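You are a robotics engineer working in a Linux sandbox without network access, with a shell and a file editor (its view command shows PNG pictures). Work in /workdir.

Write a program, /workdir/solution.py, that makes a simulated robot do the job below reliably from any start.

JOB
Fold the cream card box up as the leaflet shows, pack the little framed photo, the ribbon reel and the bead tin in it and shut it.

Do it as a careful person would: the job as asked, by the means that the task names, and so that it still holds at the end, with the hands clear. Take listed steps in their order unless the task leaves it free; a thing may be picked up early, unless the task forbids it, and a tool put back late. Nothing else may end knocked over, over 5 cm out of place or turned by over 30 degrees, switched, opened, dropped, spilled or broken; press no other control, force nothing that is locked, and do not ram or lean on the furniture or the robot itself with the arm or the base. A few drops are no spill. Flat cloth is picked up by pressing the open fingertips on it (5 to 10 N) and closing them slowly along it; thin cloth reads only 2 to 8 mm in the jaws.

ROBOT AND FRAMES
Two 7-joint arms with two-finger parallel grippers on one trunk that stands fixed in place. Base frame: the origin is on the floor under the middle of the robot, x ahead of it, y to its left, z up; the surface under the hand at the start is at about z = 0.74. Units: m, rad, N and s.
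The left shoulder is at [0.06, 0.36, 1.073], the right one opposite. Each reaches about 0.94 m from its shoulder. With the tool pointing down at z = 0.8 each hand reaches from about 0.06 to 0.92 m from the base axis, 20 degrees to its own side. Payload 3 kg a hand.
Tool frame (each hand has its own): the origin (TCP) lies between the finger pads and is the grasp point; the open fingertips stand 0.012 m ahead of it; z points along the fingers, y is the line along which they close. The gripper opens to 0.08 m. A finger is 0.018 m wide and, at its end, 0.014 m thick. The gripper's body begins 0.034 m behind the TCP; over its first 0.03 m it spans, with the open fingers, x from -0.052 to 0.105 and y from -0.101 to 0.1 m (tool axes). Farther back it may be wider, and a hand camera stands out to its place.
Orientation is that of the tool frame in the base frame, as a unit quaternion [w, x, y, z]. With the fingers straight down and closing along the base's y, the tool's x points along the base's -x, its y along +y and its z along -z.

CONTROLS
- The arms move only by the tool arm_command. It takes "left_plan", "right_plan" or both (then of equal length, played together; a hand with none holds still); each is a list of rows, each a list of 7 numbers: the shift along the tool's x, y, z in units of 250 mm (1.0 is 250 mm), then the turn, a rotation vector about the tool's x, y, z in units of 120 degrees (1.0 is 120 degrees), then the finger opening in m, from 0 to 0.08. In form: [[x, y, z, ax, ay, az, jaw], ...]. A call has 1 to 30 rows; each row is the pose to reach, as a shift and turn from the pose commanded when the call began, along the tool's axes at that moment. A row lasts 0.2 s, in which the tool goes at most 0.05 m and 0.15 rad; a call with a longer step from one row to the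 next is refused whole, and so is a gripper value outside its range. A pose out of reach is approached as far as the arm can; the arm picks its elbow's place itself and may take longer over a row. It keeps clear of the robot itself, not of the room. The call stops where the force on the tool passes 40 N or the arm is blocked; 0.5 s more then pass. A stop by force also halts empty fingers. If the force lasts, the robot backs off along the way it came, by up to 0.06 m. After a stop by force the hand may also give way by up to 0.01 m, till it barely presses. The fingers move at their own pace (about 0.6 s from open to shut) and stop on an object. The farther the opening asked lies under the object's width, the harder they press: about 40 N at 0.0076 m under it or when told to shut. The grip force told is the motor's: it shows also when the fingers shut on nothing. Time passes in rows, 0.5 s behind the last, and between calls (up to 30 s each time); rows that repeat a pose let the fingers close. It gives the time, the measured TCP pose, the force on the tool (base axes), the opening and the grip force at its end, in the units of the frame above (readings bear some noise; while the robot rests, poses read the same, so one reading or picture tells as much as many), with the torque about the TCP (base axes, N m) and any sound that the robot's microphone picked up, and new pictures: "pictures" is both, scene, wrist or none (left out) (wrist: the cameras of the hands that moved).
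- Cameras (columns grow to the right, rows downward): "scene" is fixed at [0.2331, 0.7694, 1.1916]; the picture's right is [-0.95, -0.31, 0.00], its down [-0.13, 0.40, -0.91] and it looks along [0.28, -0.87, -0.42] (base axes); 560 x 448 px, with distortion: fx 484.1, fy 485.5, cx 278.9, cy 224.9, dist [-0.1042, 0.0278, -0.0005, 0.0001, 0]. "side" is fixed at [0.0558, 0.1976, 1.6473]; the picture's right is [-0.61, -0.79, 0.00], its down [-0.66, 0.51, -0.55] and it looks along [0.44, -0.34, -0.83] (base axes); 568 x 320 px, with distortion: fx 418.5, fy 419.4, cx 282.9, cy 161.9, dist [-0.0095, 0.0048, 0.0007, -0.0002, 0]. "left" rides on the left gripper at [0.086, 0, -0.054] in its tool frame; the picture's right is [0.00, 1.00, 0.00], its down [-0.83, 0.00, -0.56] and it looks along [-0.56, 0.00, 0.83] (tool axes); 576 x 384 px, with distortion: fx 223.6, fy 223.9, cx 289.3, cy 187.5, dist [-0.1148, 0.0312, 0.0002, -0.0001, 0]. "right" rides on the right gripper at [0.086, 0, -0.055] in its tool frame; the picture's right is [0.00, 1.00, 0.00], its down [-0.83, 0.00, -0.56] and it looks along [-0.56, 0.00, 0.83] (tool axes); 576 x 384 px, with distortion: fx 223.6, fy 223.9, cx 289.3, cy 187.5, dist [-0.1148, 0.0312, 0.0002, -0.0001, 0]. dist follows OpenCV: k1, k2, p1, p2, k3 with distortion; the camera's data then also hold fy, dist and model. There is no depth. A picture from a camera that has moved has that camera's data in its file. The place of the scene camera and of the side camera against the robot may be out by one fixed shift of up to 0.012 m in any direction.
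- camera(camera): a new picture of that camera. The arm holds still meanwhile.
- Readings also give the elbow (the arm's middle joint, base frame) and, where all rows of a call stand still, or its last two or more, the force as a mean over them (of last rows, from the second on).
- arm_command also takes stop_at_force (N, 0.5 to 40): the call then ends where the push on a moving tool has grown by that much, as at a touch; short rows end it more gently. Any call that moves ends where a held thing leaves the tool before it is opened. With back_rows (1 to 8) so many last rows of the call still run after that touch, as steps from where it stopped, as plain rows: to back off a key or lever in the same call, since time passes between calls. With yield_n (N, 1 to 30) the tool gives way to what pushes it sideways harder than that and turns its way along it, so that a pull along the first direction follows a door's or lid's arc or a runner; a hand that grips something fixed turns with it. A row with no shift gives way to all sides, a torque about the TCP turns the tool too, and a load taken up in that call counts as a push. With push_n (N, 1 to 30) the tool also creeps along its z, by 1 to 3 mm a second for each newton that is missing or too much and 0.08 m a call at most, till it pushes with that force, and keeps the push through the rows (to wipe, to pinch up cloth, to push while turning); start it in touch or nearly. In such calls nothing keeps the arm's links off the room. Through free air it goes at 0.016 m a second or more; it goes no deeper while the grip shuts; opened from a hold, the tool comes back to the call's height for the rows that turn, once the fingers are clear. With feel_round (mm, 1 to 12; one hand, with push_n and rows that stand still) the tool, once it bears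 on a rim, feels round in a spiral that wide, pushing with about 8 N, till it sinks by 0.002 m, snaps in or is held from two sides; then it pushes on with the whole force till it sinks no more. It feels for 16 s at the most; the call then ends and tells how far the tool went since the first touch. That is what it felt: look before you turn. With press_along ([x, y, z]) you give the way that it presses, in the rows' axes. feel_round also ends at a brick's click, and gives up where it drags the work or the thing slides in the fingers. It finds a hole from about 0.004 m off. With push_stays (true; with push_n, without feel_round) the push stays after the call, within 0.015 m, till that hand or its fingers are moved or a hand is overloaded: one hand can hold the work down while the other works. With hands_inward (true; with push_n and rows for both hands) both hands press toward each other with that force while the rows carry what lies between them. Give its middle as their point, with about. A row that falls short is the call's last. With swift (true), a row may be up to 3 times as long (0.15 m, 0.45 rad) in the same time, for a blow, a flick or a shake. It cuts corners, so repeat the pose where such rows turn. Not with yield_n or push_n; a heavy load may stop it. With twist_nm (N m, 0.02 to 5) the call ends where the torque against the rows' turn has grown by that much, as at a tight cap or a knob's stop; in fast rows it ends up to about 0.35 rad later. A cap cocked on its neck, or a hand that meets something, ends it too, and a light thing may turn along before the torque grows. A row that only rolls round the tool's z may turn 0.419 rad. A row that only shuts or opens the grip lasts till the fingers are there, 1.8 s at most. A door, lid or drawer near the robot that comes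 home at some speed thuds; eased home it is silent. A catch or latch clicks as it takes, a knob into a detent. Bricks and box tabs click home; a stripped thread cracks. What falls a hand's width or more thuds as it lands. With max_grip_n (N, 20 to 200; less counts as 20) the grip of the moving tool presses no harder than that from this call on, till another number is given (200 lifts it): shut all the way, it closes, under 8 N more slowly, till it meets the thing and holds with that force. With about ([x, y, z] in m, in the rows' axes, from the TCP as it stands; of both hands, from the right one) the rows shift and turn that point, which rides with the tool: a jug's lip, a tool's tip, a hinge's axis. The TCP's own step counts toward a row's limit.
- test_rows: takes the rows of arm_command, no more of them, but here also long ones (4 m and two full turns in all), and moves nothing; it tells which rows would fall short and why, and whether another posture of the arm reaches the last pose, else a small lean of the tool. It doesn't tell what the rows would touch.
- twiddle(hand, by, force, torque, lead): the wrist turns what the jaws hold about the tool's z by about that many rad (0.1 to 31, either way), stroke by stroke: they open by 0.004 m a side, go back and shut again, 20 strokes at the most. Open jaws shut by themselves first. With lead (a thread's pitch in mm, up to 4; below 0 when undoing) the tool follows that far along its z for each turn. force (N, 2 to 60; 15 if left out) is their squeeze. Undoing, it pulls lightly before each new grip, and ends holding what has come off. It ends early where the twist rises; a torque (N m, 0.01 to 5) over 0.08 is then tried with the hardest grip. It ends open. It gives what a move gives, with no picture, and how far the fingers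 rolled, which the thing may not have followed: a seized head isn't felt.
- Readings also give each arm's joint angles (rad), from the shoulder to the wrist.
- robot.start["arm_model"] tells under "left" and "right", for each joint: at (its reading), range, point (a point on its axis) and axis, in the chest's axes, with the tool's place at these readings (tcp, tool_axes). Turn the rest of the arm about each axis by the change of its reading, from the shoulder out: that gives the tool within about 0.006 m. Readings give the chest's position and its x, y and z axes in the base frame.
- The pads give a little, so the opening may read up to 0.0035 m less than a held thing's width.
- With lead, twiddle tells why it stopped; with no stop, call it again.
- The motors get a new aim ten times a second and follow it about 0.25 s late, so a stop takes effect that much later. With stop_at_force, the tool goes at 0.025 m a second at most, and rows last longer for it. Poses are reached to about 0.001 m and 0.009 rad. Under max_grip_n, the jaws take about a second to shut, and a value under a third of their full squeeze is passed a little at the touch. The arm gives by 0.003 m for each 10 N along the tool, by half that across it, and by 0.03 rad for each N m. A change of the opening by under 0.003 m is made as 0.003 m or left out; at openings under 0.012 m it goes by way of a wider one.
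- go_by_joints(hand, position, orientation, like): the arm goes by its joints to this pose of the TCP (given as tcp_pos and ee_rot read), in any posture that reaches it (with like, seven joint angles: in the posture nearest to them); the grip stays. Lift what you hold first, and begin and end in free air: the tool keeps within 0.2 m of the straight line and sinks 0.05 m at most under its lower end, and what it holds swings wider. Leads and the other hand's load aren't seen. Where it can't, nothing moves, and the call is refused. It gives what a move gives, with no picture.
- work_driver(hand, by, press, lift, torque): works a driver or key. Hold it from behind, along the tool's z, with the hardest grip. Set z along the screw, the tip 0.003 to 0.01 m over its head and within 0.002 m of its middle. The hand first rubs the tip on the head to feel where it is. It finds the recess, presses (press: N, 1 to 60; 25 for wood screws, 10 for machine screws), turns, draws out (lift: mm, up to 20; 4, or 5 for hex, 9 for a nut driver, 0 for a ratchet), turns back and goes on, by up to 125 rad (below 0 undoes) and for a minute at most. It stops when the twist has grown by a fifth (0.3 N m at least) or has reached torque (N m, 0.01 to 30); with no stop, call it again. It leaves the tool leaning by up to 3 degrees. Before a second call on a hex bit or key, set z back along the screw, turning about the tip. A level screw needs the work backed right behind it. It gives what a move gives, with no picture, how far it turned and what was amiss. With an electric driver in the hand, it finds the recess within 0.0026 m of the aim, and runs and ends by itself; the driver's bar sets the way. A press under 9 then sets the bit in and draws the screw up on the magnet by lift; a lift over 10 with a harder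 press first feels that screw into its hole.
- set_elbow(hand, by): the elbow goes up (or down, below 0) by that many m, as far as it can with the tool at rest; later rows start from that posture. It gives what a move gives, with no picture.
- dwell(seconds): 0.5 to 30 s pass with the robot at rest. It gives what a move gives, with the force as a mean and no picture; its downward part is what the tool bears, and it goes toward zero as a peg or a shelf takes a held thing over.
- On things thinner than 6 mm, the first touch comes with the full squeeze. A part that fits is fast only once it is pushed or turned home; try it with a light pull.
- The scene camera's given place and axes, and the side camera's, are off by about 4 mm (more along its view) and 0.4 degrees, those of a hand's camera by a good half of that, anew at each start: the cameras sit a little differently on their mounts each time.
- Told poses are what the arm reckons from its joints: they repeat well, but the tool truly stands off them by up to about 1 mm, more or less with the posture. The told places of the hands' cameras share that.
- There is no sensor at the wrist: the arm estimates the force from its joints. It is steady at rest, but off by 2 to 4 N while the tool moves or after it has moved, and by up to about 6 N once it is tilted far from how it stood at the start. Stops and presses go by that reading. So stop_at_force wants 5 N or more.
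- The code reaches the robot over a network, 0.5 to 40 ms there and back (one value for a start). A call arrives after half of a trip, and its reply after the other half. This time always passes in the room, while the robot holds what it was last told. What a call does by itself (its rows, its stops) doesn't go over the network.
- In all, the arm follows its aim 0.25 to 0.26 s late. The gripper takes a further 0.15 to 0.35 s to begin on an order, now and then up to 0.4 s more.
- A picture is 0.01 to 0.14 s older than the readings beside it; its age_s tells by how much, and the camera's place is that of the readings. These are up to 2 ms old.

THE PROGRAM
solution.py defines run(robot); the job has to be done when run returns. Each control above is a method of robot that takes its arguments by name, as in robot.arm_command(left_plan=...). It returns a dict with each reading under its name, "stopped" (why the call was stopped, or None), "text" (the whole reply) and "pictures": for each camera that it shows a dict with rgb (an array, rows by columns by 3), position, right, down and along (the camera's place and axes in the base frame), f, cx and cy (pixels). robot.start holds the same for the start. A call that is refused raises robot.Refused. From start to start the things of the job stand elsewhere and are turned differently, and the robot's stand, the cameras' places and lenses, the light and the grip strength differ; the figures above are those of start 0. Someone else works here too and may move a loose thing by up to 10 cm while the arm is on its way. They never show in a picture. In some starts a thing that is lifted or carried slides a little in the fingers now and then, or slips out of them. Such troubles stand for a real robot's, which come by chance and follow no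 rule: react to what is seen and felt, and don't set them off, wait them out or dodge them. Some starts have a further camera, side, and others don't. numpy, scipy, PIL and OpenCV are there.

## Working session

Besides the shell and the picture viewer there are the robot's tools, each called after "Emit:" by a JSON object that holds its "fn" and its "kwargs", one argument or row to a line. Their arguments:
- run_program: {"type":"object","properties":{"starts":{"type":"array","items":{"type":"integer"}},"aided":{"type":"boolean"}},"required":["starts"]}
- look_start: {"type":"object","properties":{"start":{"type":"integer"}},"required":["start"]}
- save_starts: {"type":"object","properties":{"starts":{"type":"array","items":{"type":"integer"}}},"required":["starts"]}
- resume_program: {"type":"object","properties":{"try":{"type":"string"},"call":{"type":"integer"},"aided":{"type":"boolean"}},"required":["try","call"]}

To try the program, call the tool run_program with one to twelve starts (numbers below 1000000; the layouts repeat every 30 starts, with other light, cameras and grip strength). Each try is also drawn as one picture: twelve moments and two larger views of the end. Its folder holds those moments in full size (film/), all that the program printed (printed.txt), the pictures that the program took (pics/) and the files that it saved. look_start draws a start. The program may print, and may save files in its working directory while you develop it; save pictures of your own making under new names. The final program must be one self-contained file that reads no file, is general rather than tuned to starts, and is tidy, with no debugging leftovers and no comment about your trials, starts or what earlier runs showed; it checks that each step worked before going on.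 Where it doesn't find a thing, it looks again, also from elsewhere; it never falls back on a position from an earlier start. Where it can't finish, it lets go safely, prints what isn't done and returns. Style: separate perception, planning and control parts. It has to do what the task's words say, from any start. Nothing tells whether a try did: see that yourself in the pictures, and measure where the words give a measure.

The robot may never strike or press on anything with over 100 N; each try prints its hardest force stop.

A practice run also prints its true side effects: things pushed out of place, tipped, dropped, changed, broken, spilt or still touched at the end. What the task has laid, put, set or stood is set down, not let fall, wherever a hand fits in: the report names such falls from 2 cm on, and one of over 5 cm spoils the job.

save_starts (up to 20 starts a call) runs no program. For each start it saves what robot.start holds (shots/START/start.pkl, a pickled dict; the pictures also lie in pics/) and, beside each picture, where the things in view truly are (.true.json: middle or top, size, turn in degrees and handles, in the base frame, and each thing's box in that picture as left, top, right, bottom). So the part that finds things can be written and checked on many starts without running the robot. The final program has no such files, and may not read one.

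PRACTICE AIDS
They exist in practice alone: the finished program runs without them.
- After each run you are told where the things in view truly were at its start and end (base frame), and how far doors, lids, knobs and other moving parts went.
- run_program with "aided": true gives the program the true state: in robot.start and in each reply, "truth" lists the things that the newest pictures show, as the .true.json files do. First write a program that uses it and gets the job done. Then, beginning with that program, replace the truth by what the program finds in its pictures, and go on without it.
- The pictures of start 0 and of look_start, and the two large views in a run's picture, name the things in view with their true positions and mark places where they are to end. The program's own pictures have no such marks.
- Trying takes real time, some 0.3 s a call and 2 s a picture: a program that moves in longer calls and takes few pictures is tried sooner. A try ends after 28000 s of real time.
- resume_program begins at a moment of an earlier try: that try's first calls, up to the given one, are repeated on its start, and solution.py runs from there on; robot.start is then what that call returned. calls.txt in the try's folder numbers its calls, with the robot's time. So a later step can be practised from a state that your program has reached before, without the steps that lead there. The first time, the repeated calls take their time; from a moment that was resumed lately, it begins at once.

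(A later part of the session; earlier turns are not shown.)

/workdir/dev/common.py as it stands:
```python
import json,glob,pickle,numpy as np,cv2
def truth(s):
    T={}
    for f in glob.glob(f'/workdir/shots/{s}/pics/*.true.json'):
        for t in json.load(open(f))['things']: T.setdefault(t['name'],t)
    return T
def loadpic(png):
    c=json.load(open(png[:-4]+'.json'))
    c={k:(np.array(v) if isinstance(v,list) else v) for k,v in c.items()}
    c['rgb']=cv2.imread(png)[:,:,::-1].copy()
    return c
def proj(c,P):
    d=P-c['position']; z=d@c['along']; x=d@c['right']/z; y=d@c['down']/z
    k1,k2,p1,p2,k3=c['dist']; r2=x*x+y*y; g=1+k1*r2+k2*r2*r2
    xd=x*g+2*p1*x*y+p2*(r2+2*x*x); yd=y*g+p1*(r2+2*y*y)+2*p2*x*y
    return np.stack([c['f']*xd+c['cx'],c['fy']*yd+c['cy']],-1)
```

```bash
cd /workdir; cat dev/s2.py
```

```text
def cs(a): a=np.radians(a); return np.cos(a),np.sin(a)
def D(a): return V(*cs(a))
class Job:
    def __init__(j,robot):
        j.b=Bot(robot); j.r=robot
        if 'cream card box' not in j.b.T: j.b.cam('side')
        j.upd()
        j.F,j.Bk=('left','right') if j.ey[1]<0 else ('right','left')
        j.near=1 if j.ex[0]<0 else -1
    def upd(j):
        j.c,j.B=j.b.frame(); j.ex,j.ey=j.B[:,0],j.B[:,1]
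        if j.b.T['cream card box']['tilt']>3:
            j.c=np.array(j.b.T['cream card box back wall']['pivot'])-j.ey*0.0765; j.c[2]=0.74
    def ang(j,name): return j.b.T['cream card box '+name]['now']
    def W(j,x,y,z): return j.c+j.B@V(x,y,z)/1000
    def loc(j,h,pt=V(0,0,0)):
        p,R=j.b.meas(h); return (j.B.T@(p+R@pt-j.c)*1000).round(1)
    def out(j,h): return -j.ey if h==j.F else j.ey
    def travel(j,h,p,R,jaw,z=0.87):
        if j.b.T['cream card box']['tilt']>3: z=max(z,0.94)
        b=j.b; p0,R0=b.cmd[h]; z=max(z,p[2])
        way=[(V(p0[0],p0[1],z),R0,b.jaw[h])] if p0[2]<z-0.005 else []
        o='left' if h=='right' else 'right'; po=b.cmd[o][0]
        yb=lambda q:(q-po)@j.out(h)
        turn=np.linalg.norm(Rot.from_matrix(R0.T@R).as_rotvec())>0.3
        need=0.24 if turn else 0.19
        if (turn or np.linalg.norm((p-p0)[:2])>0.08) and min(yb(p),yb(p0))<need:
            way+=[(V(*(q+j.out(h)*max(0,need-yb(q)))[:2],z),Q,jaw) for q,Q in ((p0,R0),(p,R))]
        b.path(h,way+[(V(p[0],p[1],z),R,jaw),(p+Z*0.012,R,jaw),(p+Z*0.004,R,jaw),(p,R,jaw)],free=True)
    def give(j,h,p,F):
        r=V(p[0]-0.06,p[1]-(0.36 if h=='left' else -0.36),0); r/=np.linalg.norm(r)
        return (0.47*F+0.06*F[2]*Z+0.154*(r*F[2]+Z*(r@F)))/1000
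    def hold(j,h,x,y,cam,jaw=0.08,n=28,lean=0):
        b=j.b; R=rot(np.cross(Z,cam),lean)@tool(cam)
        pt=V(0.0087*np.sign(lean),0,0.012)
        P=lambda z: j.W(x,y,z)-R@pt
        j.travel(h,P(9),R,jaw)
        f0=b.force(h)
        b.path(h,[(P(3),R),(P(3)+j.give(h,P(3),-Z*n*0.6),R)],step=0.003); f1=b.force(h)-f0
        p=b.cmd[h][0]; b.path(h,[(p+j.give(h,p,-(Z*n-f1*V(.7,.7,1))),R)]*2,step=0.003); print('  hold',f0,f1,b.force(h)-f0,j.loc(h))
    def up(j,h,dz=0.08,**kw): j.b.go(h,j.b.meas(h)[0]+V(0,0,dz),**kw)
    def park(j,h):
        j.travel(h,j.W(0,-310 if h==j.F else 380,220),j.b.cmd[h][1],j.b.jaw[h],z=0.96)
    def plane(j,h,O,e,cam,jaw=0.0,lean=0):
        """2-D frame (u along e, z up) at box point O for the outer face of the leading finger"""
        e=j.B@V(*e); R=rot(np.cross(Z,cam),lean)@tool(cam); sg=np.sign(R[:,1]@e); O=j.W(*O)
        def pt(jaw): return V(0.0075*np.sign(lean),-sg*(0.013+jaw/2),0.012) if abs(cam@e)<0.5 else V(-np.sign(cam@e)*0.0087,0,0.012)
        def P(u,z,jaw=jaw): return (O+(e*u+Z*z)/1000-R@pt(jaw),R,jaw)
        def uz():
            p,Rm=j.b.meas(h); q=(p+Rm@pt(j.b.jaw[h])-O)*1000; return V(q@e,q[2]).round(1)
        return P,uz
    def lift(j,h,O,e,cam,L,N=11,top=70,lean=0):
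        b=j.b; P,uz=j.plane(h,O,e,cam,lean=lean); ew=j.B@V(*e)
        j.travel(h,*P(L-32,9))
        b.path(h,[P(L-32,1.5)],step=0.002); z0=uz()[1]-3
        b.path(h,[P(L-32,7+z0),P(L+4.5,7+z0),P(L+4.5,2+z0)],step=0.012); err=uz()-V(L+4.5,2+z0)
        z=z0+0.6-err[1]
        def arc(a,du=0,n=N):
            C,S=cs(a); rr=L-0.5
            p,R,jw=P(du+rr*C+0.8*S,z+0.8+rr*S-0.8*C)
            return (p+j.give(h,p,-n*(ew*C+Z*S)),R,jw)
        b.path(h,[P(L+4.5,z),arc(0,n=0),arc(0,n=N*0.6)],step=0.002); q=uz(); print('  edge',z0.round(1),q,b.force(h))
        du=q[0]-(L-0.5)
        b.path(h,[arc(a,du,np.interp(a,[20,60],[N,7])) for a in np.arange(0,top+1,7 if L<60 else 2.5)]); b.show(f'lift {uz()}',h)
        return du+0.5,z0
    def wait(j,t): j.b.note(j.r.dwell(seconds=t)); j.b.n+=1
    def fold(j,h,O,e,cam,L,pk,N=11,top=70,npk=12,t=8,lean=0):
        b=j.b; du,z0=j.lift(h,O,e,cam,L,N,top,lean)
        P,uz=j.plane(h,O,e,cam,lean=lean); ew=j.B@V(*e)
        def A(a,n=0,r=None):
            r=r or np.interp(a,[105,140],[L-13.5,L-4.5])
            C,S=cs(a); p,R,jw=P(du+r*C+1.5*S+max(0,(105-a))*0.07,z0+1.5+r*S-1.5*C)
            return (p+j.give(h,p,n*(-ew*S+Z*C)),R,jw)
        way=[P(du+18,L+12),P(du+L+8,L),P(du+L+8,8),A(20)]
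        b.path(h,way+[A(a,np.interp(a,[120,pk],[4,npk])) for a in np.linspace(20,pk,int((pk-20)/9)+2)[1:]]+[A(pk,npk)]*2); b.show('peak',h)
        j.wait(t); b.show('held',h)
        b.path(h,[A(a) for a in np.linspace(pk,60,9)[1:]]+[A(60,r=L+20)]); b.show('folded')
    def side(j,s,pk=147):
        j.upd()
        j.fold(j.F,(s*86.5,-50,0),(s,0,0),j.out(j.F),45.5,pk)
    def ear(j,h,s,t,peak=158,r=38,verbose=False):
        b=j.b; j.upd()
        H=V(s*87.5,t*73.2,0); ty=V(0,t,0); ns=V(-s,0,0)
        def A(a,gap=0,dz=0):
            c,sn=cs(a); d=ty*c+ns*sn; m=ty*sn-ns*c
            c2,s2=cs(np.clip(a,5,140)); cam=j.B@(ty*s2-ns*c2)
            R=rot(np.cross(Z,cam),np.interp(a,[90,140],[10,4]))@tool(cam)
            q=H+d*r+m*(1.5+gap)
            z=np.interp(a,[0,40,90,120,158],[8,9,15,11,7])+dz
            return (j.W(q[0],q[1],z)-R@V(-0.0087,0,0.012),R,0.0)
        j.travel(h,*A(0,gap=34))
        if verbose:
            for a in np.linspace(0,peak,9): b.path(h,[A(a-10),A(a)]); b.show(f'ear {a}',h)
        else: b.path(h,[A(0,gap=12)]+[A(a) for a in np.linspace(0,peak,15)]+[A(peak)]); b.show('ear',h)
        j.wait(8); b.show('held',h)
        p,R,_=A(peak)
        b.path(h,[(A(a)[0],R,0.0) for a in np.linspace(peak,55,6)]+[(A(55,dz=60)[0],R,0.0)]); b.show('ear off')
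    def chain(j,phi,beta,d):
        """point on the inner wall's pushed face, d from its hinge (u outward from the front hinge)"""
        a=phi+beta
        return V(0,1.5)+45.1*D(phi)+6.7*D(phi+beta/2)+d*D(a)+1.5*D(a-90)
    def front(j):
        b=j.b; h=j.F; j.upd(); cam=-j.ey
        du,z0=j.lift(h,(0,-125,0),(0,-1,0),j.near*j.ex,46.5); j.du,j.z0=du,z0
        P,uz=j.plane(h,(0,-76.6,0),(0,-1,0),j.near*j.ex)
        b.path(h,[P(70,62),P(112,55)]); b.show('off',h)
        P,uz=j.plane(h,(50*j.near,-76.6,0),(0,-1,0),cam)
        def C(phi,beta=30):
            if phi+beta<92: q=j.chain(phi,beta,46)-V(0,np.interp(phi,[35,58],[18,32]))
            else: q=j.chain(phi,beta,13)
            return P(q[0]+du,max(4,q[1]+z0))
        b.path(h,[P(108,50),P(108,12),P(106,5),C(0,22)]+[C(p) for p in range(0,36,7)]); b.show('c35',h)
        b.path(h,[C(p) for p in range(41,60,6)]); b.show('c59',h)
        b.path(h,[C(p) for p in range(66,95,7)]); b.show('c94',h)
        def G(beta):
            q=j.chain(92,beta,np.interp(beta,[30,70],[13,25])); return P(q[0]+du,q[1]+z0)
        b.path(h,[G(40),G(50),G(60)]); b.show('g60',h)
        j.wait(8); b.show('held',h)
        b.path(h,[G(40),P(30,75),P(55,75),P(60,120)]); b.show('rest',h)
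    def lock(j,x,du=0,z0=0.7):
        b=j.b; h=j.F; j.upd(); cam=np.sign(x)*j.ex
        P,uz=j.plane(h,(x,-76.6,0),(0,-1,0),cam)
        def S(beta,d=39):
            q=j.chain(90,beta,d); jaw=1.5+1.0-q[0]
            return P(q[0]-13+du+np.interp(beta,[60,90],[10,0]),q[1]+z0,jaw/1000)
        for bt in (75,90,105,120,135,150,160):
            r=b.path(h,[S(bt-7),S(bt),S(bt),S(bt)]); b.show(f'b{bt}',h)
        def T(jaw,z): return P(1.5-jaw-13+du,z,jaw/1000)
        for jaw,z in ((18,9),(14,10),(10,11)):
            p,R,_=T(jaw,z); r=b.path(h,[(p,R,jaw/1000 if jaw>15 else 0.0)]*4); b.show(f'j{jaw} g={r[h+"_grasp_force"]}',h)
        for dz in (2,4,6):
            r=b.path(h,[(p+Z*dz/1000,R,0.0)]*3); b.show(f'up {dz} g={r[h+"_grasp_force"]}',h)
        for dz in (0,-4,-8):
            r=b.path(h,[(p+Z*dz/1000,R,0.0)]*3); b.show(f'dn {dz} g={r[h+"_grasp_force"]}',h)
        b.path(h,[(p,R,0.03)]*4); b.show('open',h)
        j.up(h,0.07,pics='both'); b.show('up',h)

    def nudge(j,h,s,y=-35,a=94):
        b=j.b; j.upd(); P,uz=j.plane(h,(s*86.5,y,0),(s,0,0),j.out(h))
        j.travel(h,*P(22,30))
        u=45.5*cs(a)[0]+1.5-17*0.27
        b.path(h,[P(8,30),P(u+3,30),P(u,30),P(u,30),P(u,30)]); b.show('nudge',h)
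        b.path(h,[P(u+4,30),P(14,30),P(14,70)]); b.show('nudged')
    def roll(j,x,du,z0,depth=27):
        b=j.b; h=j.F; cam=j.near*j.ex
        P,uz=j.plane(h,(x,-76.6,0),(0,-1,0),cam)
        def C(phi,beta,d=None,jaw=0.0):
            q=j.chain(phi,beta,d) if d else j.chain(phi,beta,46)+V(0.27*depth,-depth)
            return P(q[0]+du,max(3,q[1]+z0),jaw)
        b.path(h,[P(104,55),P(104,12),P(102,4),C(0,37)]); b.show('under',h)
        for w in ([(4,45),(8,52)],[(14,57),(20,62)],[(28,65),(35,68)],[(42,68,18),(50,68,19)],[(58,67,20),(65,66,21,.02)],[(72,65,23,.03),(80,64,25,.04)],[(85,63,28,.05),(90,62,31,.06)],[(90,66,35,.06),(90,70,39,.06)],[(90,80,42,.06),(90,90,44,.06)]):
            b.path(h,[C(*a) for a in w]); b.show(f'c{w[-1]}',h)
        def S(beta):
            q=j.chain(89,beta,np.interp(beta,[90,150],[31,38.5])); jaw=60 if beta<116 else 1.5+3.0-q[0]
            return P(q[0]-13+du,q[1]+z0,jaw/1000)
        for bt in (105,115,125,135,145,153,160):
            r=b.path(h,[S(bt-6),S(bt-3),S(bt),S(bt)]); b.show(f'b{bt}',h)
            if r['stopped']: break
    def pinch(j,x,du,z0,seq):
        b=j.b; h=j.F; cam=j.near*j.ex; R0=tool(cam); sg=np.sign(R0[:,1]@-j.ey)
        def Q(jaw,z,ro,cmd=None):
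            R=rot(j.ex,ro)@R0
            return (j.W(x,-76.6-1.5-du,z+z0)-R@V(0,sg*jaw/2000,0.012),R,(jaw if cmd is None else cmd)/1000)
        for a in seq:
            r=b.path(h,[Q(*a)]*4); b.show(f'p{a} g={r[h+"_grasp_force"]}',h)
    def edge(j,u,z,lean=0,side=-1,x=0,jaw=0.0):
        """lid hand, camera outward; the fingertip's front (-1) or rear (+1) edge at (u,z) from the back hinge"""
        cam=j.ey; R=rot(np.cross(Z,cam),lean)@tool(cam)
        return (j.W(x,76.5+u,z)-R@V(side*0.0087,0,0.012),R,jaw)
    def lidpt(j,B,L,r,Fl=None):
        q=V(0,1.5)+45.2*D(B)
        if Fl is None: return q+r*D(B+L)+1.5*D(B+L-90)
        return q+142.9*D(B+L)+r*D(B+L+Fl)+1.5*D(B+L+Fl-90)
    def G(j,B,L,tilt=0,jaw=0.0,ext=0):
        q=V(0,1.5)+45.2*D(B)+(142.9+ext)*D(B+L)+j.gd*D(90+tilt)
        return (j.W(0,76.5+q[0],q[1]),rot(j.ex,tilt)@tool(j.near*j.ex),jaw)
    def fork(j,u,z,jaw):
        return (j.W(0,76.5+u-jaw/2,z+12),tool(j.near*j.ex),jaw/1000)
    def grab1(j):
        b=j.b; h=j.Bk; j.upd()
        du,z0=j.lift(h,(0,121.7,0),(0,1,0),j.near*j.ex,180.3,N=9,top=55); j.wait(3)
        P,uz=j.plane(h,(0,76.5,0),(0,1,0),j.near*j.ex)
        b.path(h,[P(175,155),P(205,150)]); b.show('off',h)
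        tip=lambda a:V(45.2,1.5)+180.3*D(a)+V(1.5,-20)
        b.path(h,[j.fork(240,150,70),j.fork(240,100,70),j.fork(236,50,70),j.fork(*tip(15),70)],free=True); b.show('under',h)
        b.path(h,[j.fork(*tip(a),70) for a in range(20,76,5)]); b.show('75',h)
        j.gd=29.4
        b.path(h,[j.fork(*tip(75),w) for w in (50,30,15)]+[j.G(0,75,0,0.008)]+[j.G(0,75)]*4); b.show('grip',h)
        p,R,_=j.G(0,75); d=j.ey*cs(75)[0]+Z*cs(75)[1]
        b.path(h,[(p-d*0.016,R)],stop_at_force=7); b.show('seat',h)
        e=(b.meas(h)[0]-p)@d*1000; j.gd+=e; print(e)
    def back(j,t=2):
        b=j.b; h=j.Bk
        for w in ([(10,68),(20,58),(30,48)],[(40,38),(50,30)]):
            b.path(h,[j.G(*a) for a in w]); b.show(w[-1],h)
        j.wait(3)
        for w in ([(40,25),(30,18),(25,8,0,0,1.5),(24,0,0,0,1.5)],[(24,-10,0,0,1.5),(27,-18)],[(36,-25),(45,-30)],[(55,-36),(65,-40)],[(76,-43),(87,-45)]):
            b.path(h,[j.G(*a) for a in w]); b.show(w[-1],h)
        j.wait(t)
    def flatten(j):
        b=j.b; h=j.Bk
        for w in ([(70,-35),(52,-20),(46,-8,0,0,1.5),(45,0,0,0,1.5)],[(44,10,0,0,1.5),(40,22)],[(25,33),(10,40),(0,42,0,0,-2.5)]):
            b.path(h,[j.G(*a) for a in w]); b.show(w[-1],h)
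        j.wait(10)
        b.path(h,[j.G(0,a,0,0,2) for a in (30,20,10,1)]); b.show('flat',h); j.wait(6)
        p,R,_=j.G(0,1); b.path(h,[(p,R,0.03)]*3+[(p+j.ey*-0.005+Z*0.07,R,0.05)]); b.show('free',h)
    def wing(j,s,pk=156,lean=12):
        j.upd()
        j.fold(j.Bk,(s*82,239,0),(s,0,0),j.ey,36.5,pk,npk=7,lean=lean)
    def flap(j,pk=130):
        b=j.b; h=j.Bk; j.upd(); E=j.edge
        def A(a,r=None):
            r=r or np.interp(a,[90,130],[24,30]); return E(*(V(188.1,1.5)+r*D(a)+1.5*D(a-90)+V(max(0,90-a)*0.12,0)))
        j.travel(h,*E(234,8))
        b.path(h,[A(a) for a in np.linspace(20,pk,12)]+[A(pk)]); b.show('peak',h); j.wait(8)
        b.path(h,[A(a) for a in np.linspace(pk,50,8)]+[A(50,60)]); b.show('flap',h)

    def elb(j): print('   elbows',j.b.last['left_elbow'],j.b.last['right_elbow'],j.b.last['left_joint angles'],j.b.last['right_joint angles'])

    def home(j,h):
        b=j.b; p,R=b.meas(h)
        r=j.r.go_by_joints(hand=h,position=list(p),orientation=R_quat(R),like=[0,0.3,0.1,2.2,0,0.7,b.last[h+'_joint angles'][6]]); b.note(r); b.n+=1; b.cmd[h]=list(b.meas(h)); j.elb()
    def tip(j,top=89,N=11,hh=30,t=8):
        b=j.b; h=j.F; j.upd(); cam=-j.ey; R=tool(cam); pt=V(-0.0087,0,0.012)
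        def A(th,n=0,gap=0):
            c,s=cs(th); r=154.6+gap; u=-r*c+(hh-1.5)*s; z=1.5+r*s+(hh-1.5)*c
            p=j.W(0,76.5+u,z)-R@pt; d=-(j.ey*u+Z*z)/np.hypot(u,z)
            return (p+j.give(h,p,n*d),R,0.0)
        j.travel(h,*A(0,gap=12))
        b.path(h,[A(0,gap=2),A(0,N*0.6),A(0,N)],step=0.003); b.show('touch',h)
        for a0,a1 in ((0,15),(15,35),(35,60),(60,top)):
            b.path(h,[A(a,N) for a in np.linspace(a0,a1,int((a1-a0)/3)+1)]); b.show(f'tip {a1}',h)
        j.wait(t)
        b.path(h,[A(a,np.interp(a,[50,top],[3,N])) for a in np.linspace(top,50,12)]); b.show('back',h)
        b.path(h,[A(48,gap=8),A(45,gap=25)],pics='scene'); b.show('off',h)
    def home(j,h,swing=None):
        b=j.b; p,R=b.meas(h); a=b.arms[h]
        q=a.posture(p,R,(38 if h=='right' else 15) if swing is None else swing,b.joints()[h])
        r=j.r.go_by_joints(hand=h,position=list(p),orientation=R_quat(R),like=list(q)); b.note(r); b.n+=1; b.cmd[h]=list(b.meas(h)); print('  home',h,a.swivel(b.joints()[h]).round())
    def sw(j): print('  swivel',[j.b.arms[h].swivel(j.b.joints()[h]).round() for h in ('left','right')])
    def flap2(j,pk=140):
        j.fold(j.Bk,(0,264.6,0),(0,1,0),j.ey,37.4,pk,npk=7)
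    def flap2(j,pk=128,x=40):
        b=j.b; h=j.Bk; L=37.4; O=(x*j.near,264.6,0); e=(0,1,0); cam=j.near*j.ex
        du,z0=j.lift(h,O,e,cam,L)
        P,uz=j.plane(h,O,e,cam)
        def A(a,r=None):
            r=r or np.interp(a,[105,140],[L-13.5,L-4.5]); C,S=cs(a); u=du+r*C+1.5*S+max(0,105-a)*0.07
            return P(u,z0+1.5+r*S-1.5*C,max(0,2*(20-u))/1000)
        b.path(h,[P(du+18,L+12),P(du+L+8,L),P(du+L+8,8),A(20)]+[A(a) for a in np.linspace(20,pk,14)[1:]]+[A(pk)]*3); b.show('peak',h)
        j.wait(8); b.show('held',h)
        p,R,jw=A(pk); b.path(h,[(p+j.ey*0.03,R,jw),(p+j.ey*0.035+Z*0.05,R,jw)],step=0.01); b.show('flap',h)
    def untip(j,th0=43):
        b=j.b; R=tool(-j.ey)
        def Fp(th,gap=0):
            c,s=cs(th); r=55; return (j.W(0,76.5-r*c+(1.5+gap)*s,1.5+r*s+(1.5+gap)*c)-R@V(0.0087,0,0.012),R,0.0)
        def Lp(a,gap=0):
            c,s=cs(a); r=165; Q=rot(np.cross(Z,j.ey),0)@tool(j.ey); return (j.W(0,76.5+r*c-(1.5+gap)*s,1.5+r*s+(1.5+gap)*c)-Q@V(0.0087,0,0.012),Q,0.0)
        return Fp,Lp
    def untip(j,th0=42):
        b=j.b; h=j.Bk; j.upd(); R0=tool(j.near*j.ex)
        def G(th,jaw,up=0):
            c,s=cs(th); r=149.8; hh=41+up
            return (j.W(0,76.5-r*c+hh*s,1.5+r*s+hh*c),rot(j.ex,-th)@R0,jaw)
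        j.travel(h,*G(th0,0.04,40)); b.show('over',h)
        b.path(h,[G(th0,0.04)],step=0.015,free=True); b.path(h,[G(th0,0.012)]*2+[G(th0,0.0)]*4); b.show('grip',h)
        b.path(h,[G(a,0.0) for a in np.linspace(th0,0,12)]); b.show('down',h)
        b.path(h,[G(0,0.03)]*4+[G(0,0.03,60)]); b.show('untipped',h)
    def pack(j,name,x,y,w,turn=0):
        b=j.b; t=b.T[name]; c=np.array(t['centre']); h='left' if c[1]>0 else 'right'
        sz=t['size']; a=t['yaw']+(0 if sz[0]>sz[1] else 90); d=V(*cs(a),0)
        dest=tool(-j.ey)
        if name=='ribbon reel': d=dest[:,0]
        if d@dest[:,0]<0: d=-d
        R=tool(d); p=V(c[0],c[1],0.74+0.015)
        j.travel(h,p,R,min(0.08,(w+22)/1000),z=0.95)
        b.path(h,[(p,R,(w-9)/1000)]*5); b.show('grip '+name,h)
        q=j.W(x,y,18.5)
        j.travel(h,q+Z*0.002,dest,(w-9)/1000,z=0.95 if h==j.Bk else 0.83); b.path(h,[(q,dest)]); b.show('set',h)
        b.path(h,[(q,dest,(w+4)/1000)]*4+[(q+Z*0.08,dest)]); b.show('let go',h)
    def tipat(j,h,y,z,lean,back=0,x=0):
        """closed fingertips, camera outward; the leading edge (or the point so far up the leading face) at y,z"""
        cam=j.out(h); R=rot(np.cross(Z,cam),lean)@tool(cam)
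        return (j.W(x,y,z)-R@V(-0.0087,0,0.012-back/1000),R,0.0)
    def close1(j):
        b=j.b; j.upd(); F,K=j.F,j.Bk; B0=j.ang('back wall')
        j.travel(F,*j.tipat(F,-90,38,35)); b.path(F,[j.tipat(F,-78.5,38,35)],step=0.01,free=True); b.show('stop',F)
        def onlid(psi,r=125,gap=0):
            q=V(76.5,1.5)+45.2*D(B0)+r*D(psi)+(1.5+gap)*D(psi-90); return j.tipat(K,*q,30)
        p,R,_=onlid(B0,gap=25); j.travel(K,p+j.ey*0.03,R,0.0,z=0.95); b.show('behind',K)
        b.path(K,[onlid(B0,gap=25)]+[onlid(a) for a in np.linspace(B0,110,10)]); b.show('lid up',K); j.wait(3)
        b.path(K,[onlid(a) for a in (100,90,80)]+[onlid(65,gap=10),j.tipat(K,175,60,30),j.tipat(K,160,27,30)]); b.show('low',K)
        def onwall(B,r=36,n=0):
            q=V(76.5,1.5)+r*D(B)+1.5*D(B-90); p,R,_=j.tipat(K,*q,30); return (p+j.give(K,p,-n*j.ey),R,0.0)
        b.path(K,[onwall(B0)],step=0.02); b.show('wall',K)
        for w in ((55,62,70),(77,83,90)): b.path(K,[onwall(a,n=np.interp(a,[45,90],[2,8])) for a in w]); b.show(w[-1],K)
        for ln in (15,0,-15,-27):
            p,R,_=j.tipat(K,78,np.interp(ln,[0,5],[47,37]),ln,back=np.interp(ln,[0,5],[10,0])); b.path(K,[(p+j.give(K,p,-8*j.ey),R,0.0)]); b.show(f'lean {ln}',K)
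    def close1(j):
        b=j.b; j.upd(); F,K=j.F,j.Bk; B0=j.ang('back wall')
        j.travel(F,*j.tipat(F,-90,38,35)); b.path(F,[j.tipat(F,-78.5,38,35)],step=0.01,free=True); b.show('stop',F)
        def on(B,r=170,gap=0,lean=35):
            q=V(76.5,1.5)+r*D(B)+(1.5+gap)*D(B-90); return j.tipat(K,*q,lean)
        p,R,_=on(B0,gap=25); j.travel(K,p+j.ey*0.03,R,0.0,z=0.95); b.show('behind',K)
        b.path(K,[on(B0,gap=25)]+[on(a,lean=np.interp(a,[B0,88],[35,39])) for a in np.linspace(B0,88,10)]); b.show('lid up',K)
        b.path(K,[on(87,r,lean=39) for r in (120,70)]+[on(87,38,lean=35)]); b.show('down',K)
        for ln in (30,15,0,-15,-27):
            p,R,_=j.tipat(K,78,np.interp(ln,[0,5],[47,37]),ln,back=np.interp(ln,[0,5],[10,0])); b.path(K,[(p+j.give(K,p,-5*j.ey),R,0.0)]); b.show(f'lean {ln}',K)
    def close2(j):
        b=j.b; F,K=j.F,j.Bk
        def fl(o,phi,r=20,gap=0,n=0):
            q=V(76.5,46.7)+142.9*D(180-o)+r*D(180-o+phi)+(1.5+gap)*D(90-o+phi); p,R,_=j.tipat(F,*q,35); return (p+j.give(F,p,n*j.ey),R,0.0)
        def pitch(ln,n=3):
            p,R,_=j.tipat(K,78,47,ln,back=10); return (p+j.give(K,p,-n*j.ey),R,0.0)
        b.path(K,[pitch(-27,1)])
        b.path(F,[j.tipat(F,-100,40,35),j.tipat(F,-100,85,35),fl(22,75,gap=5)],step=0.02); b.show('at flap',F)
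        for a in ((22,85,20,0,1),(22,95,20,0,3),(21,104,20,0,4)): b.path(F,[fl(*a)],step=0.004); b.show(a,F)
        for o in (17,13):
            b.move(**{F:[fl(o,104,n=4)],K:[pitch(o-49)]},step=0.004); b.show(o,F)
        p,R,_=b.cmd[F]+[0]; b.path(F,[(p-j.ey*0.02,R)],step=0.004); b.show('off',F)
        b.path(K,[pitch(a,1) for a in (-25,-10,0)]+[j.tipat(K,78,38,10)]); b.show('K back',K)
        b.path(F,[j.tipat(F,-90,100,35),j.tipat(F,-48,100,15),j.tipat(F,-48,84,15)]); b.show('over',F)
        for z in (70,60,55,52,49): b.path(F,[j.tipat(F,-50,z,15)],step=0.005); b.show(z,F)
        j.wait(3)
        j.up(F,0.05); b.show('F up'); p,R=b.cmd[K]; b.path(K,[(p+j.ey*0.02+Z*0.01,R),(p+j.ey*0.04+Z*0.08,R)]); b.show('K up')
        j.wait(10); b.cam('side'); b.show('end')
    def close2(j):
        b=j.b; F,K=j.F,j.Bk
        def fl(o,phi,r=20,gap=0,n=0):
            q=V(76.5,46.7)+142.9*D(180-o)+r*D(180-o+phi)+(1.5+gap)*D(90-o+phi); p,R,_=j.tipat(F,*q,35); return (p+j.give(F,p,n*j.ey),R,0.0)
        def pitch(ln,n=3):
            p,R,_=j.tipat(K,78,47,ln,back=10); return (p+j.give(K,p,-n*j.ey),R,0.0)
        b.path(K,[pitch(-27,1)])
        b.path(F,[j.tipat(F,-100,40,35),j.tipat(F,-100,85,35),fl(22,75,gap=5)],step=0.02)
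        b.path(F,[fl(*a) for a in ((22,85,20,0,1),(22,93,20,0,2),(21,99,20,0,3))],step=0.004); b.show('in',F)
        b.move(**{F:[fl(o,99,n=3) for o in (17,13)],K:[pitch(o-49) for o in (17,13)]},step=0.004); b.show(13,F)
        b.path(F,[j.tipat(F,-95,66,35),j.tipat(F,-95,36,38),j.tipat(F,-78.5,36,38)],step=0.01); b.show('stop',F)
        for a in (-42,-47,-50,-52): b.path(K,[pitch(a,4)],astep=0.05); b.show(a,K)
        j.wait(8); j.sw()
        for a in (-45,-30,-10): b.path(K,[pitch(a,4)]); b.show(a,K)
        p,R=b.cmd[K]; b.path(K,[(p+j.ey*0.012,R)],step=0.002); b.show('K off')
        j.wait(10); b.cam('side'); b.show('end')
    def close1(j):
        b=j.b; j.upd(); F,K=j.F,j.Bk; B0=j.ang('back wall'); L0=j.ang('lid')
        j.travel(F,*j.tipat(F,-90,38,35)); b.path(F,[j.tipat(F,-78.5,38,35)],step=0.01,free=True); b.show('stop',F)
        def on(B,r=170,gap=0,lean=35):
            q=V(76.5,1.5)+r*D(B)+(1.5+gap)*D(B-90); return j.tipat(K,*q,lean)
        if B0+L0<70:
            p,R,_=on(B0,gap=25); j.travel(K,p+j.ey*0.03,R,0.0,z=0.95); b.show('behind',K)
            b.path(K,[on(B0,gap=25)]+[on(a,lean=np.interp(a,[B0,88],[35,39])) for a in np.linspace(B0,88,10)]); b.show('lid up',K)
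            b.path(K,[on(87,r,lean=39) for r in (120,70)]+[on(87,38,lean=35)]); b.show('down',K)
        else:
            j.travel(K,*j.tipat(K,170,31,33),z=0.98)
            b.path(K,[on(a,38,lean=33) for a in np.linspace(B0,87,5)],step=0.02); b.show('down',K)
        def pitch(ln):
            p,R,_=j.tipat(K,78,np.interp(ln,[0,5],[47,37]),ln,back=np.interp(ln,[0,5],[10,0])); return (p+j.give(K,p,-4*j.ey),R,0.0)
        b.path(K,[pitch(a) for a in (30,15,5,0,-10,-20,-27)]); b.show('leant',K)
    def close2(j,phi0=60):
        b=j.b; F,K=j.F,j.Bk
        def fl(o,phi,r=22,gap=0,n=0):
            q=V(76.5,46.7)+142.9*D(180-o)+r*D(180-o+phi)+(1.5+gap)*D(90-o+phi); p,R,_=j.tipat(F,*q,35); return (p+j.give(F,p,n*j.ey),R,0.0)
        def pitch(ln,n=3):
            p,R,_=j.tipat(K,78,47,ln,back=10); return (p+j.give(K,p,-n*j.ey),R,0.0)
        b.path(K,[pitch(-27,1)])
        b.path(F,[j.tipat(F,-110,40,35),j.tipat(F,-110,95,35),fl(22,phi0,gap=12,r=25)],step=0.02); b.show('at',F)
        b.path(F,[fl(*a) for a in ((22,phi0),(22,75,22,0,1))],step=0.004); b.show('75',F)
        b.path(F,[fl(*a) for a in ((22,85,22,0,2),(22,93,22,0,3),(21,99,22,0,4))],step=0.004); b.show('in',F)
        b.move(**{F:[fl(o,99,n=4) for o in (17,13)],K:[pitch(o-49) for o in (17,13)]},step=0.004); b.show(13,F)
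        b.path(F,[j.tipat(F,-95,66,35),j.tipat(F,-170,70,35)],step=0.02); b.show('away',F)
        for a in (-42,-47,-51): b.path(K,[pitch(a,2)],astep=0.05); b.show(a,K)
        j.wait(8); j.sw()
        p,R=b.cmd[K]; b.path(K,[(p+j.ey*0.004+Z*0.003,R),(p+j.ey*0.012+Z*0.03,R)],step=0.003); b.show('K off')
        j.wait(10); b.cam('side'); b.show('end'); j.wait(30); b.cam('side'); b.show('end')
```

View /workdir/runs/061_start5/film.png

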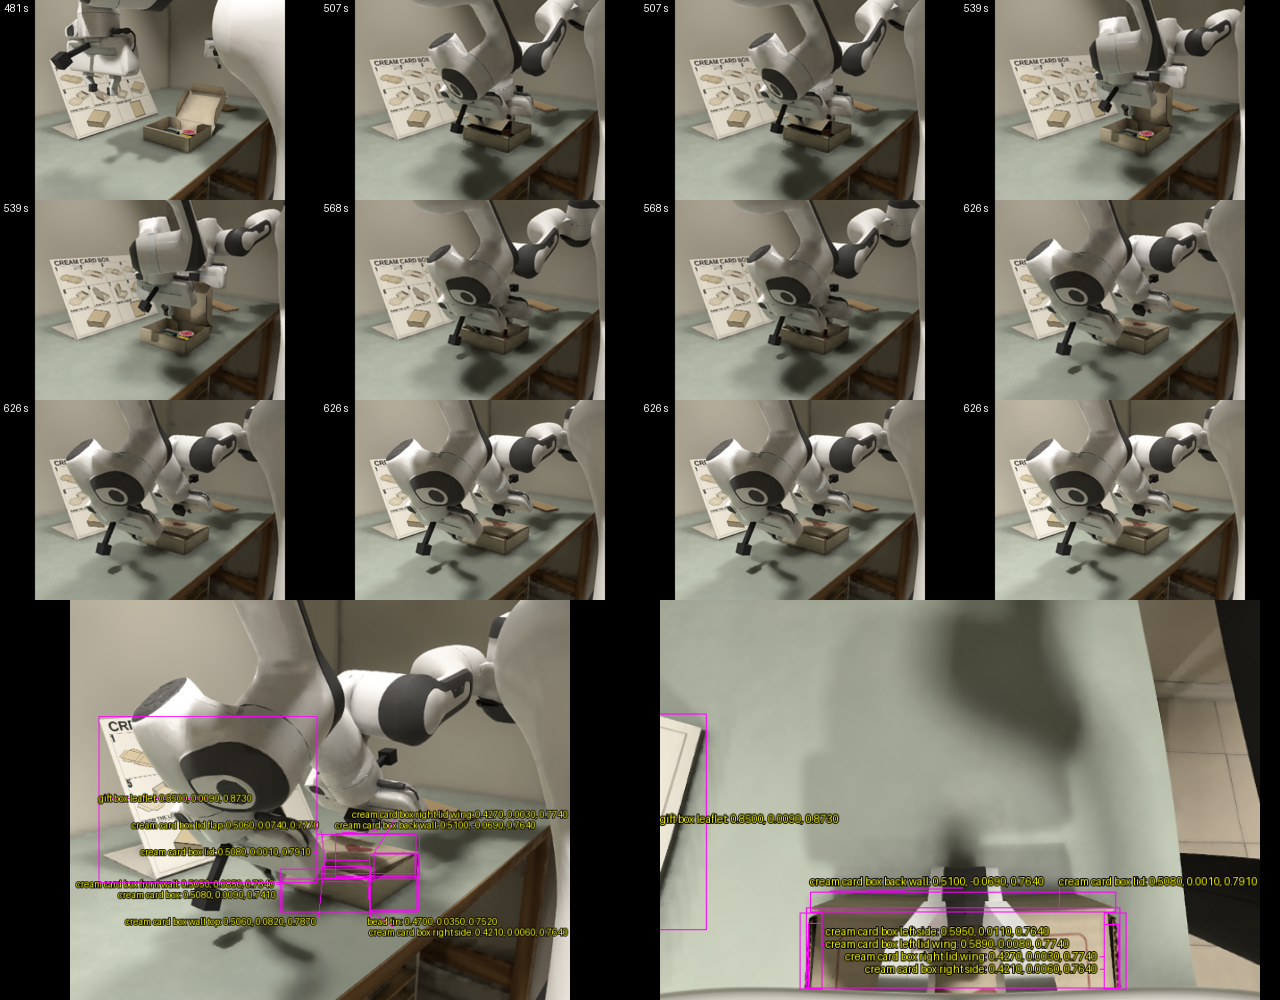

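View /workdir/out/l1.png

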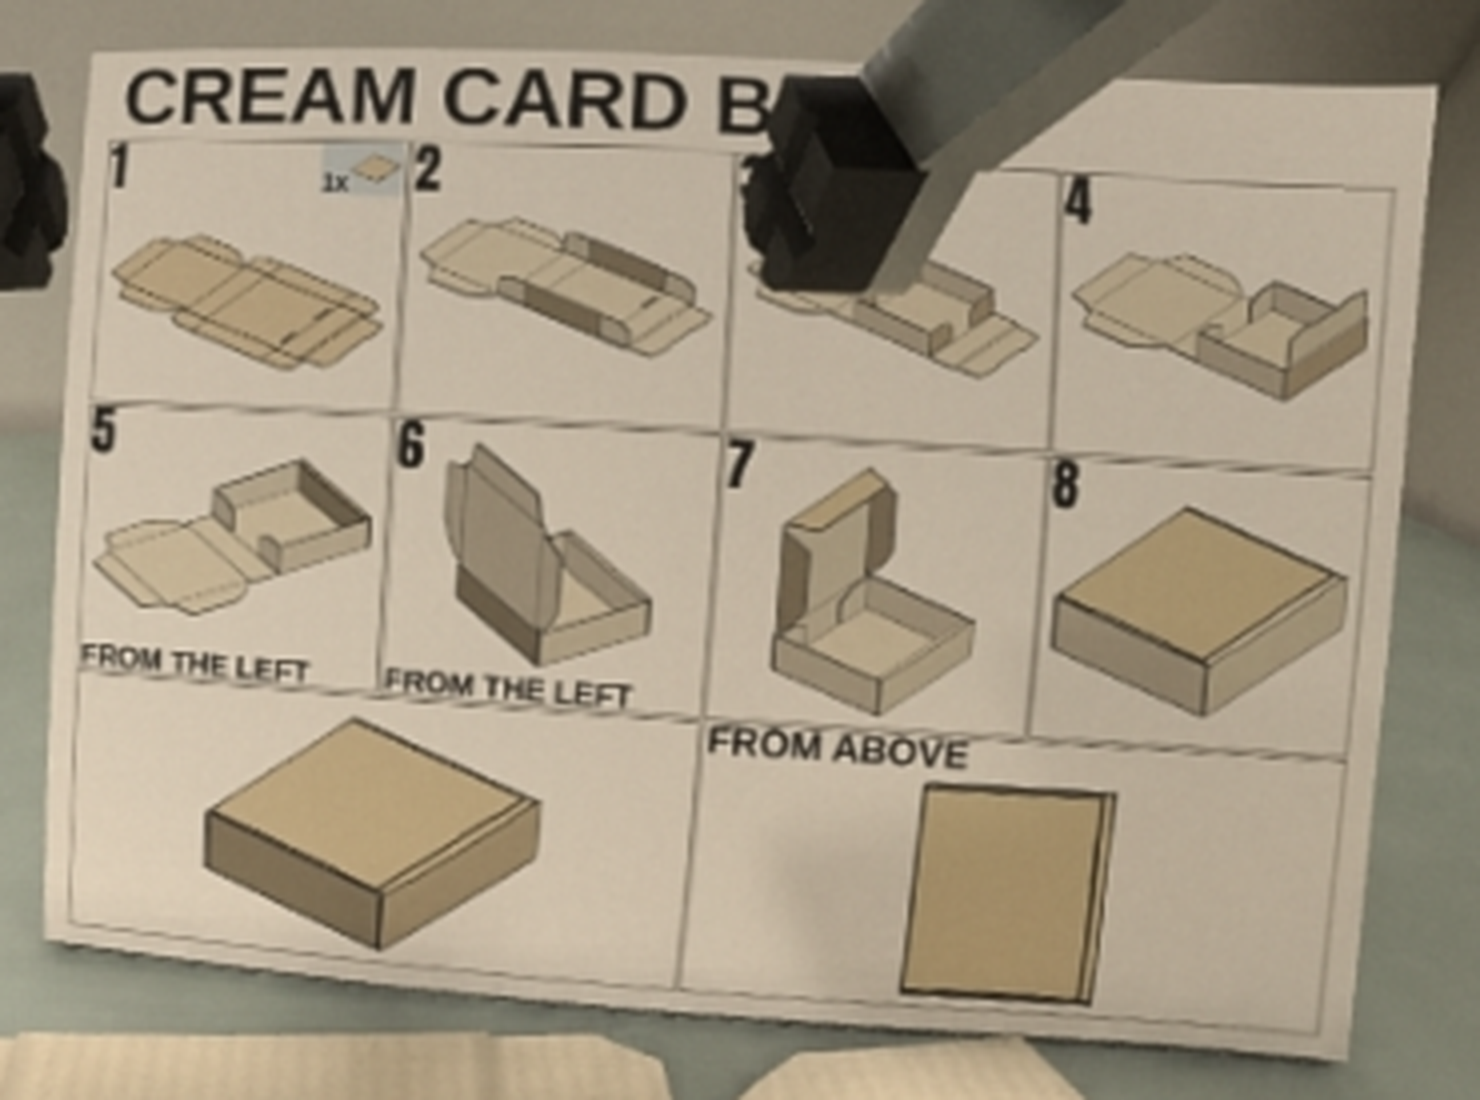

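```bash
cd /workdir; cat dev/e5.py dev/e6.py dev/top.py; ls runs/061_start5; cat runs/061_start5/printed.txt; ls out
```

```text
def run(robot):
    j=Job(robot); b=j.b
    for s in (j.near,-j.near):
        j.upd(); j.hold(j.Bk,0,97,-s*j.ex); j.side(s)
        j.park(j.F)
    if min(j.ang('left side'),j.ang('right side'))<40: return
    j.park(j.Bk); j.upd(); j.hold(j.F,0,-150,-j.ey,jaw=0.06,n=15)
    for s in (1,-1): j.ear(j.Bk,s,1,peak=150)
    j.park(j.F); j.upd(); j.hold(j.Bk,0,200,j.ey,jaw=0.06,n=15)
    for s in (1,-1): j.ear(j.F,s,-1,peak=150)
    j.park(j.F); j.upd()
    j.hold(j.Bk,0,97,-j.near*j.ex,n=24)
    j.front()
    j.park(j.F); j.park(j.Bk)
    b.cam('scene'); b.show('end'); b.cam('side'); b.show('end')
def run(robot):
    j=Job(robot); b=j.b
    b.cam('side'); j.upd(); j.park(j.F); j.park(j.Bk); j.home(j.F,20); j.home(j.Bk,30)
    j.close1(); j.close2(); b.cam('scene'); b.show('end'); j.sw()
import sys; sys.path.insert(0,'/workdir/dev')
from common import *
def top(c,x0=0.1,x1=1.1,y0=-0.65,y1=0.55,res=0.003,z=0.74):
    xs=np.arange(x1,x0,-res); ys=np.arange(y1,y0,-res)
    X,Y=np.meshgrid(xs,ys,indexing='ij'); P=np.stack([X,Y,np.full_like(X,z)],-1)
    uv=proj(c,P).astype(np.float32)
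    d=P-c['position']; zz=d@c['along']; bad=(zz<0.01)|(np.linalg.norm(d,axis=-1)/np.maximum(zz,1e-6)>2.3)
    uv[bad]=-10
    return cv2.remap(c['rgb'],uv[...,0],uv[...,1],cv2.INTER_LINEAR)
if __name__=='__main__':
    ims=[]
    for s in map(int,sys.argv[2:]):
        im=top(loadpic(f'/workdir/shots/{s}/pics/000_{sys.argv[1]}.png')).copy()
        for x in np.arange(0.2,1.1,0.1):
            v=int((1.1-x)/0.003); cv2.line(im,(0,v),(400,v),(255,255,0),1) if 0 else None
            for y in np.arange(-0.6,0.55,0.1): cv2.circle(im,(int((0.55-y)/0.003),v),1,(255,0,0) if abs(y)>0.01 else (0,0,255),-1)
            cv2.putText(im,'%.1f'%x,(0,v),0,0.35,(255,255,0),1)
        cv2.putText(im,str(s),(200,15),0,0.6,(255,255,0),2)
        ims.append(im)
    while len(ims)%5: ims.append(ims[0]*0)
    cv2.imwrite('/workdir/out/m1.png',np.concatenate([np.concatenate(ims[i:i+5],1) for i in range(0,len(ims),5)],0)[:,:,::-1])
calls.txt
film
film.png
pics
printed.txt
solution.py
  home left 19.0
  home right 29.0
[7] stop: Rs=89 Ls=89 RBe=93 LBe=92 F=89 T=85 I=94 B=51 L=43 Fl=60 Rw=94 Lw=94 | box ([0.506, 0.007, 0.741], -178.0, 0) | [502 100 782] F [0 1 2] w 0.0
[9] down: Rs=89 Ls=89 RBe=93 LBe=92 F=89 T=85 I=94 B=87 L=44 Fl=60 Rw=94 Lw=94 | box ([0.507, 0.008, 0.741], -178.0, 0) | [511 -86 784] F [-1 -3 -1] w 0.0
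   q off 10 [array([ 0.73,  0.41, -0.84,  0.06,  0.6 , -0.44, -0.29])]
[10] leant: Rs=89 Ls=89 RBe=93 LBe=92 F=90 T=85 I=94 B=91 L=68 Fl=60 Rw=94 Lw=94 | box ([0.508, 0.008, 0.741], -178.0, 0) | [511 -76 794] F [-1 -4  5] w 0.0
[12] at: Rs=89 Ls=89 RBe=93 LBe=92 F=89 T=85 I=94 B=91 L=69 Fl=60 Rw=94 Lw=94 | [504 106 840] F [0 0 2] w 0.0
[13] 75: Rs=89 Ls=89 RBe=93 LBe=92 F=89 T=85 I=94 B=90 L=69 Fl=71 Rw=94 Lw=94 | [504  92 829] F [ 0 -1  3] w 0.0
[14] in: Rs=89 Ls=89 RBe=93 LBe=92 F=89 T=85 I=94 B=89 L=70 Fl=101 Rw=94 Lw=94 | gap 39 (17, 13) | [505  84 822] F [-1  2  2] w 0.0
   q off 15 [array([ 0.  , -0.  ,  0.  ,  0.  ,  0.  , -0.01, -0.  ]), array([ 0.11,  0.21, -0.19,  0.01,  0.18, -0.19, -0.05])]
[15] 13: Rs=89 Ls=89 RBe=93 LBe=92 F=89 T=85 I=94 B=89 L=78 Fl=103 Rw=94 Lw=94 | gap 17 (17, 13) | [504  87 802] F [0 1 2] w 0.0
[16] away: Rs=89 Ls=89 RBe=93 LBe=92 F=89 T=85 I=94 B=90 L=78 Fl=96 Rw=94 Lw=94 | gap 36 (17, 13) | [500 192 815] F [-2  0  2] w 0.0
   q off 17 [array([ 0.09,  0.27, -0.21, -0.  ,  0.23, -0.24, -0.02])]
[17] -42: Rs=89 Ls=89 RBe=93 LBe=92 F=89 T=85 I=94 B=90 L=85 Fl=94 Rw=94 Lw=94 | box ([0.508, 0.009, 0.741], -178.0, 0) | [510 -74 795] F [-4 -2  2] w 0.0
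   q off 18 [array([ 0.07,  0.23, -0.17, -0.04,  0.22, -0.16,  0.02])]
[18] -47: Rs=89 Ls=89 RBe=93 LBe=92 F=89 T=85 I=94 B=89 L=88 Fl=91 Rw=94 Lw=94 | [510 -74 796] F [ 1 -1  0] w 0.0
   ! 19 right hand out of reach, approached as far as the arm can: row 2 (row 2: joint 1, 2 at its end (1 is at the shoulder); short by 0.001 m and 0.07 rad)
[19] -51: Rs=89 Ls=89 RBe=92 LBe=92 F=89 T=85 I=94 B=87 L=89 Fl=89 Rw=94 Lw=94 | gap 38 (17, 11) | [510 -76 796] F [0 0 0] w 0.0
  swivel [np.float64(34.0), np.float64(96.0)]
   q off 21 [array([-0.02, -0.23,  0.15,  0.01, -0.21,  0.2 , -0.02])]
[21] K off: Rs=89 Ls=89 RBe=90 LBe=90 F=89 T=85 I=94 B=87 L=89 Fl=89 Rw=94 Lw=94
[23] end: Rs=89 Ls=89 RBe=90 LBe=90 F=89 T=85 B=87 L=89 Fl=89 Rw=94 Lw=94
[25] end: Rs=89 Ls=89 RBe=90 LBe=90 F=89 T=85 B=87 L=89 Fl=89 Rw=94 Lw=94
[26] end: Rs=89 Ls=89 RBe=90 LBe=90 F=89 T=85 B=87 L=89 Fl=89 Rw=94 Lw=94
  swivel [np.float64(34.0), np.float64(80.0)]
l1.png
l2.png
l3.png
m1.png
m2.png
rect.png
```

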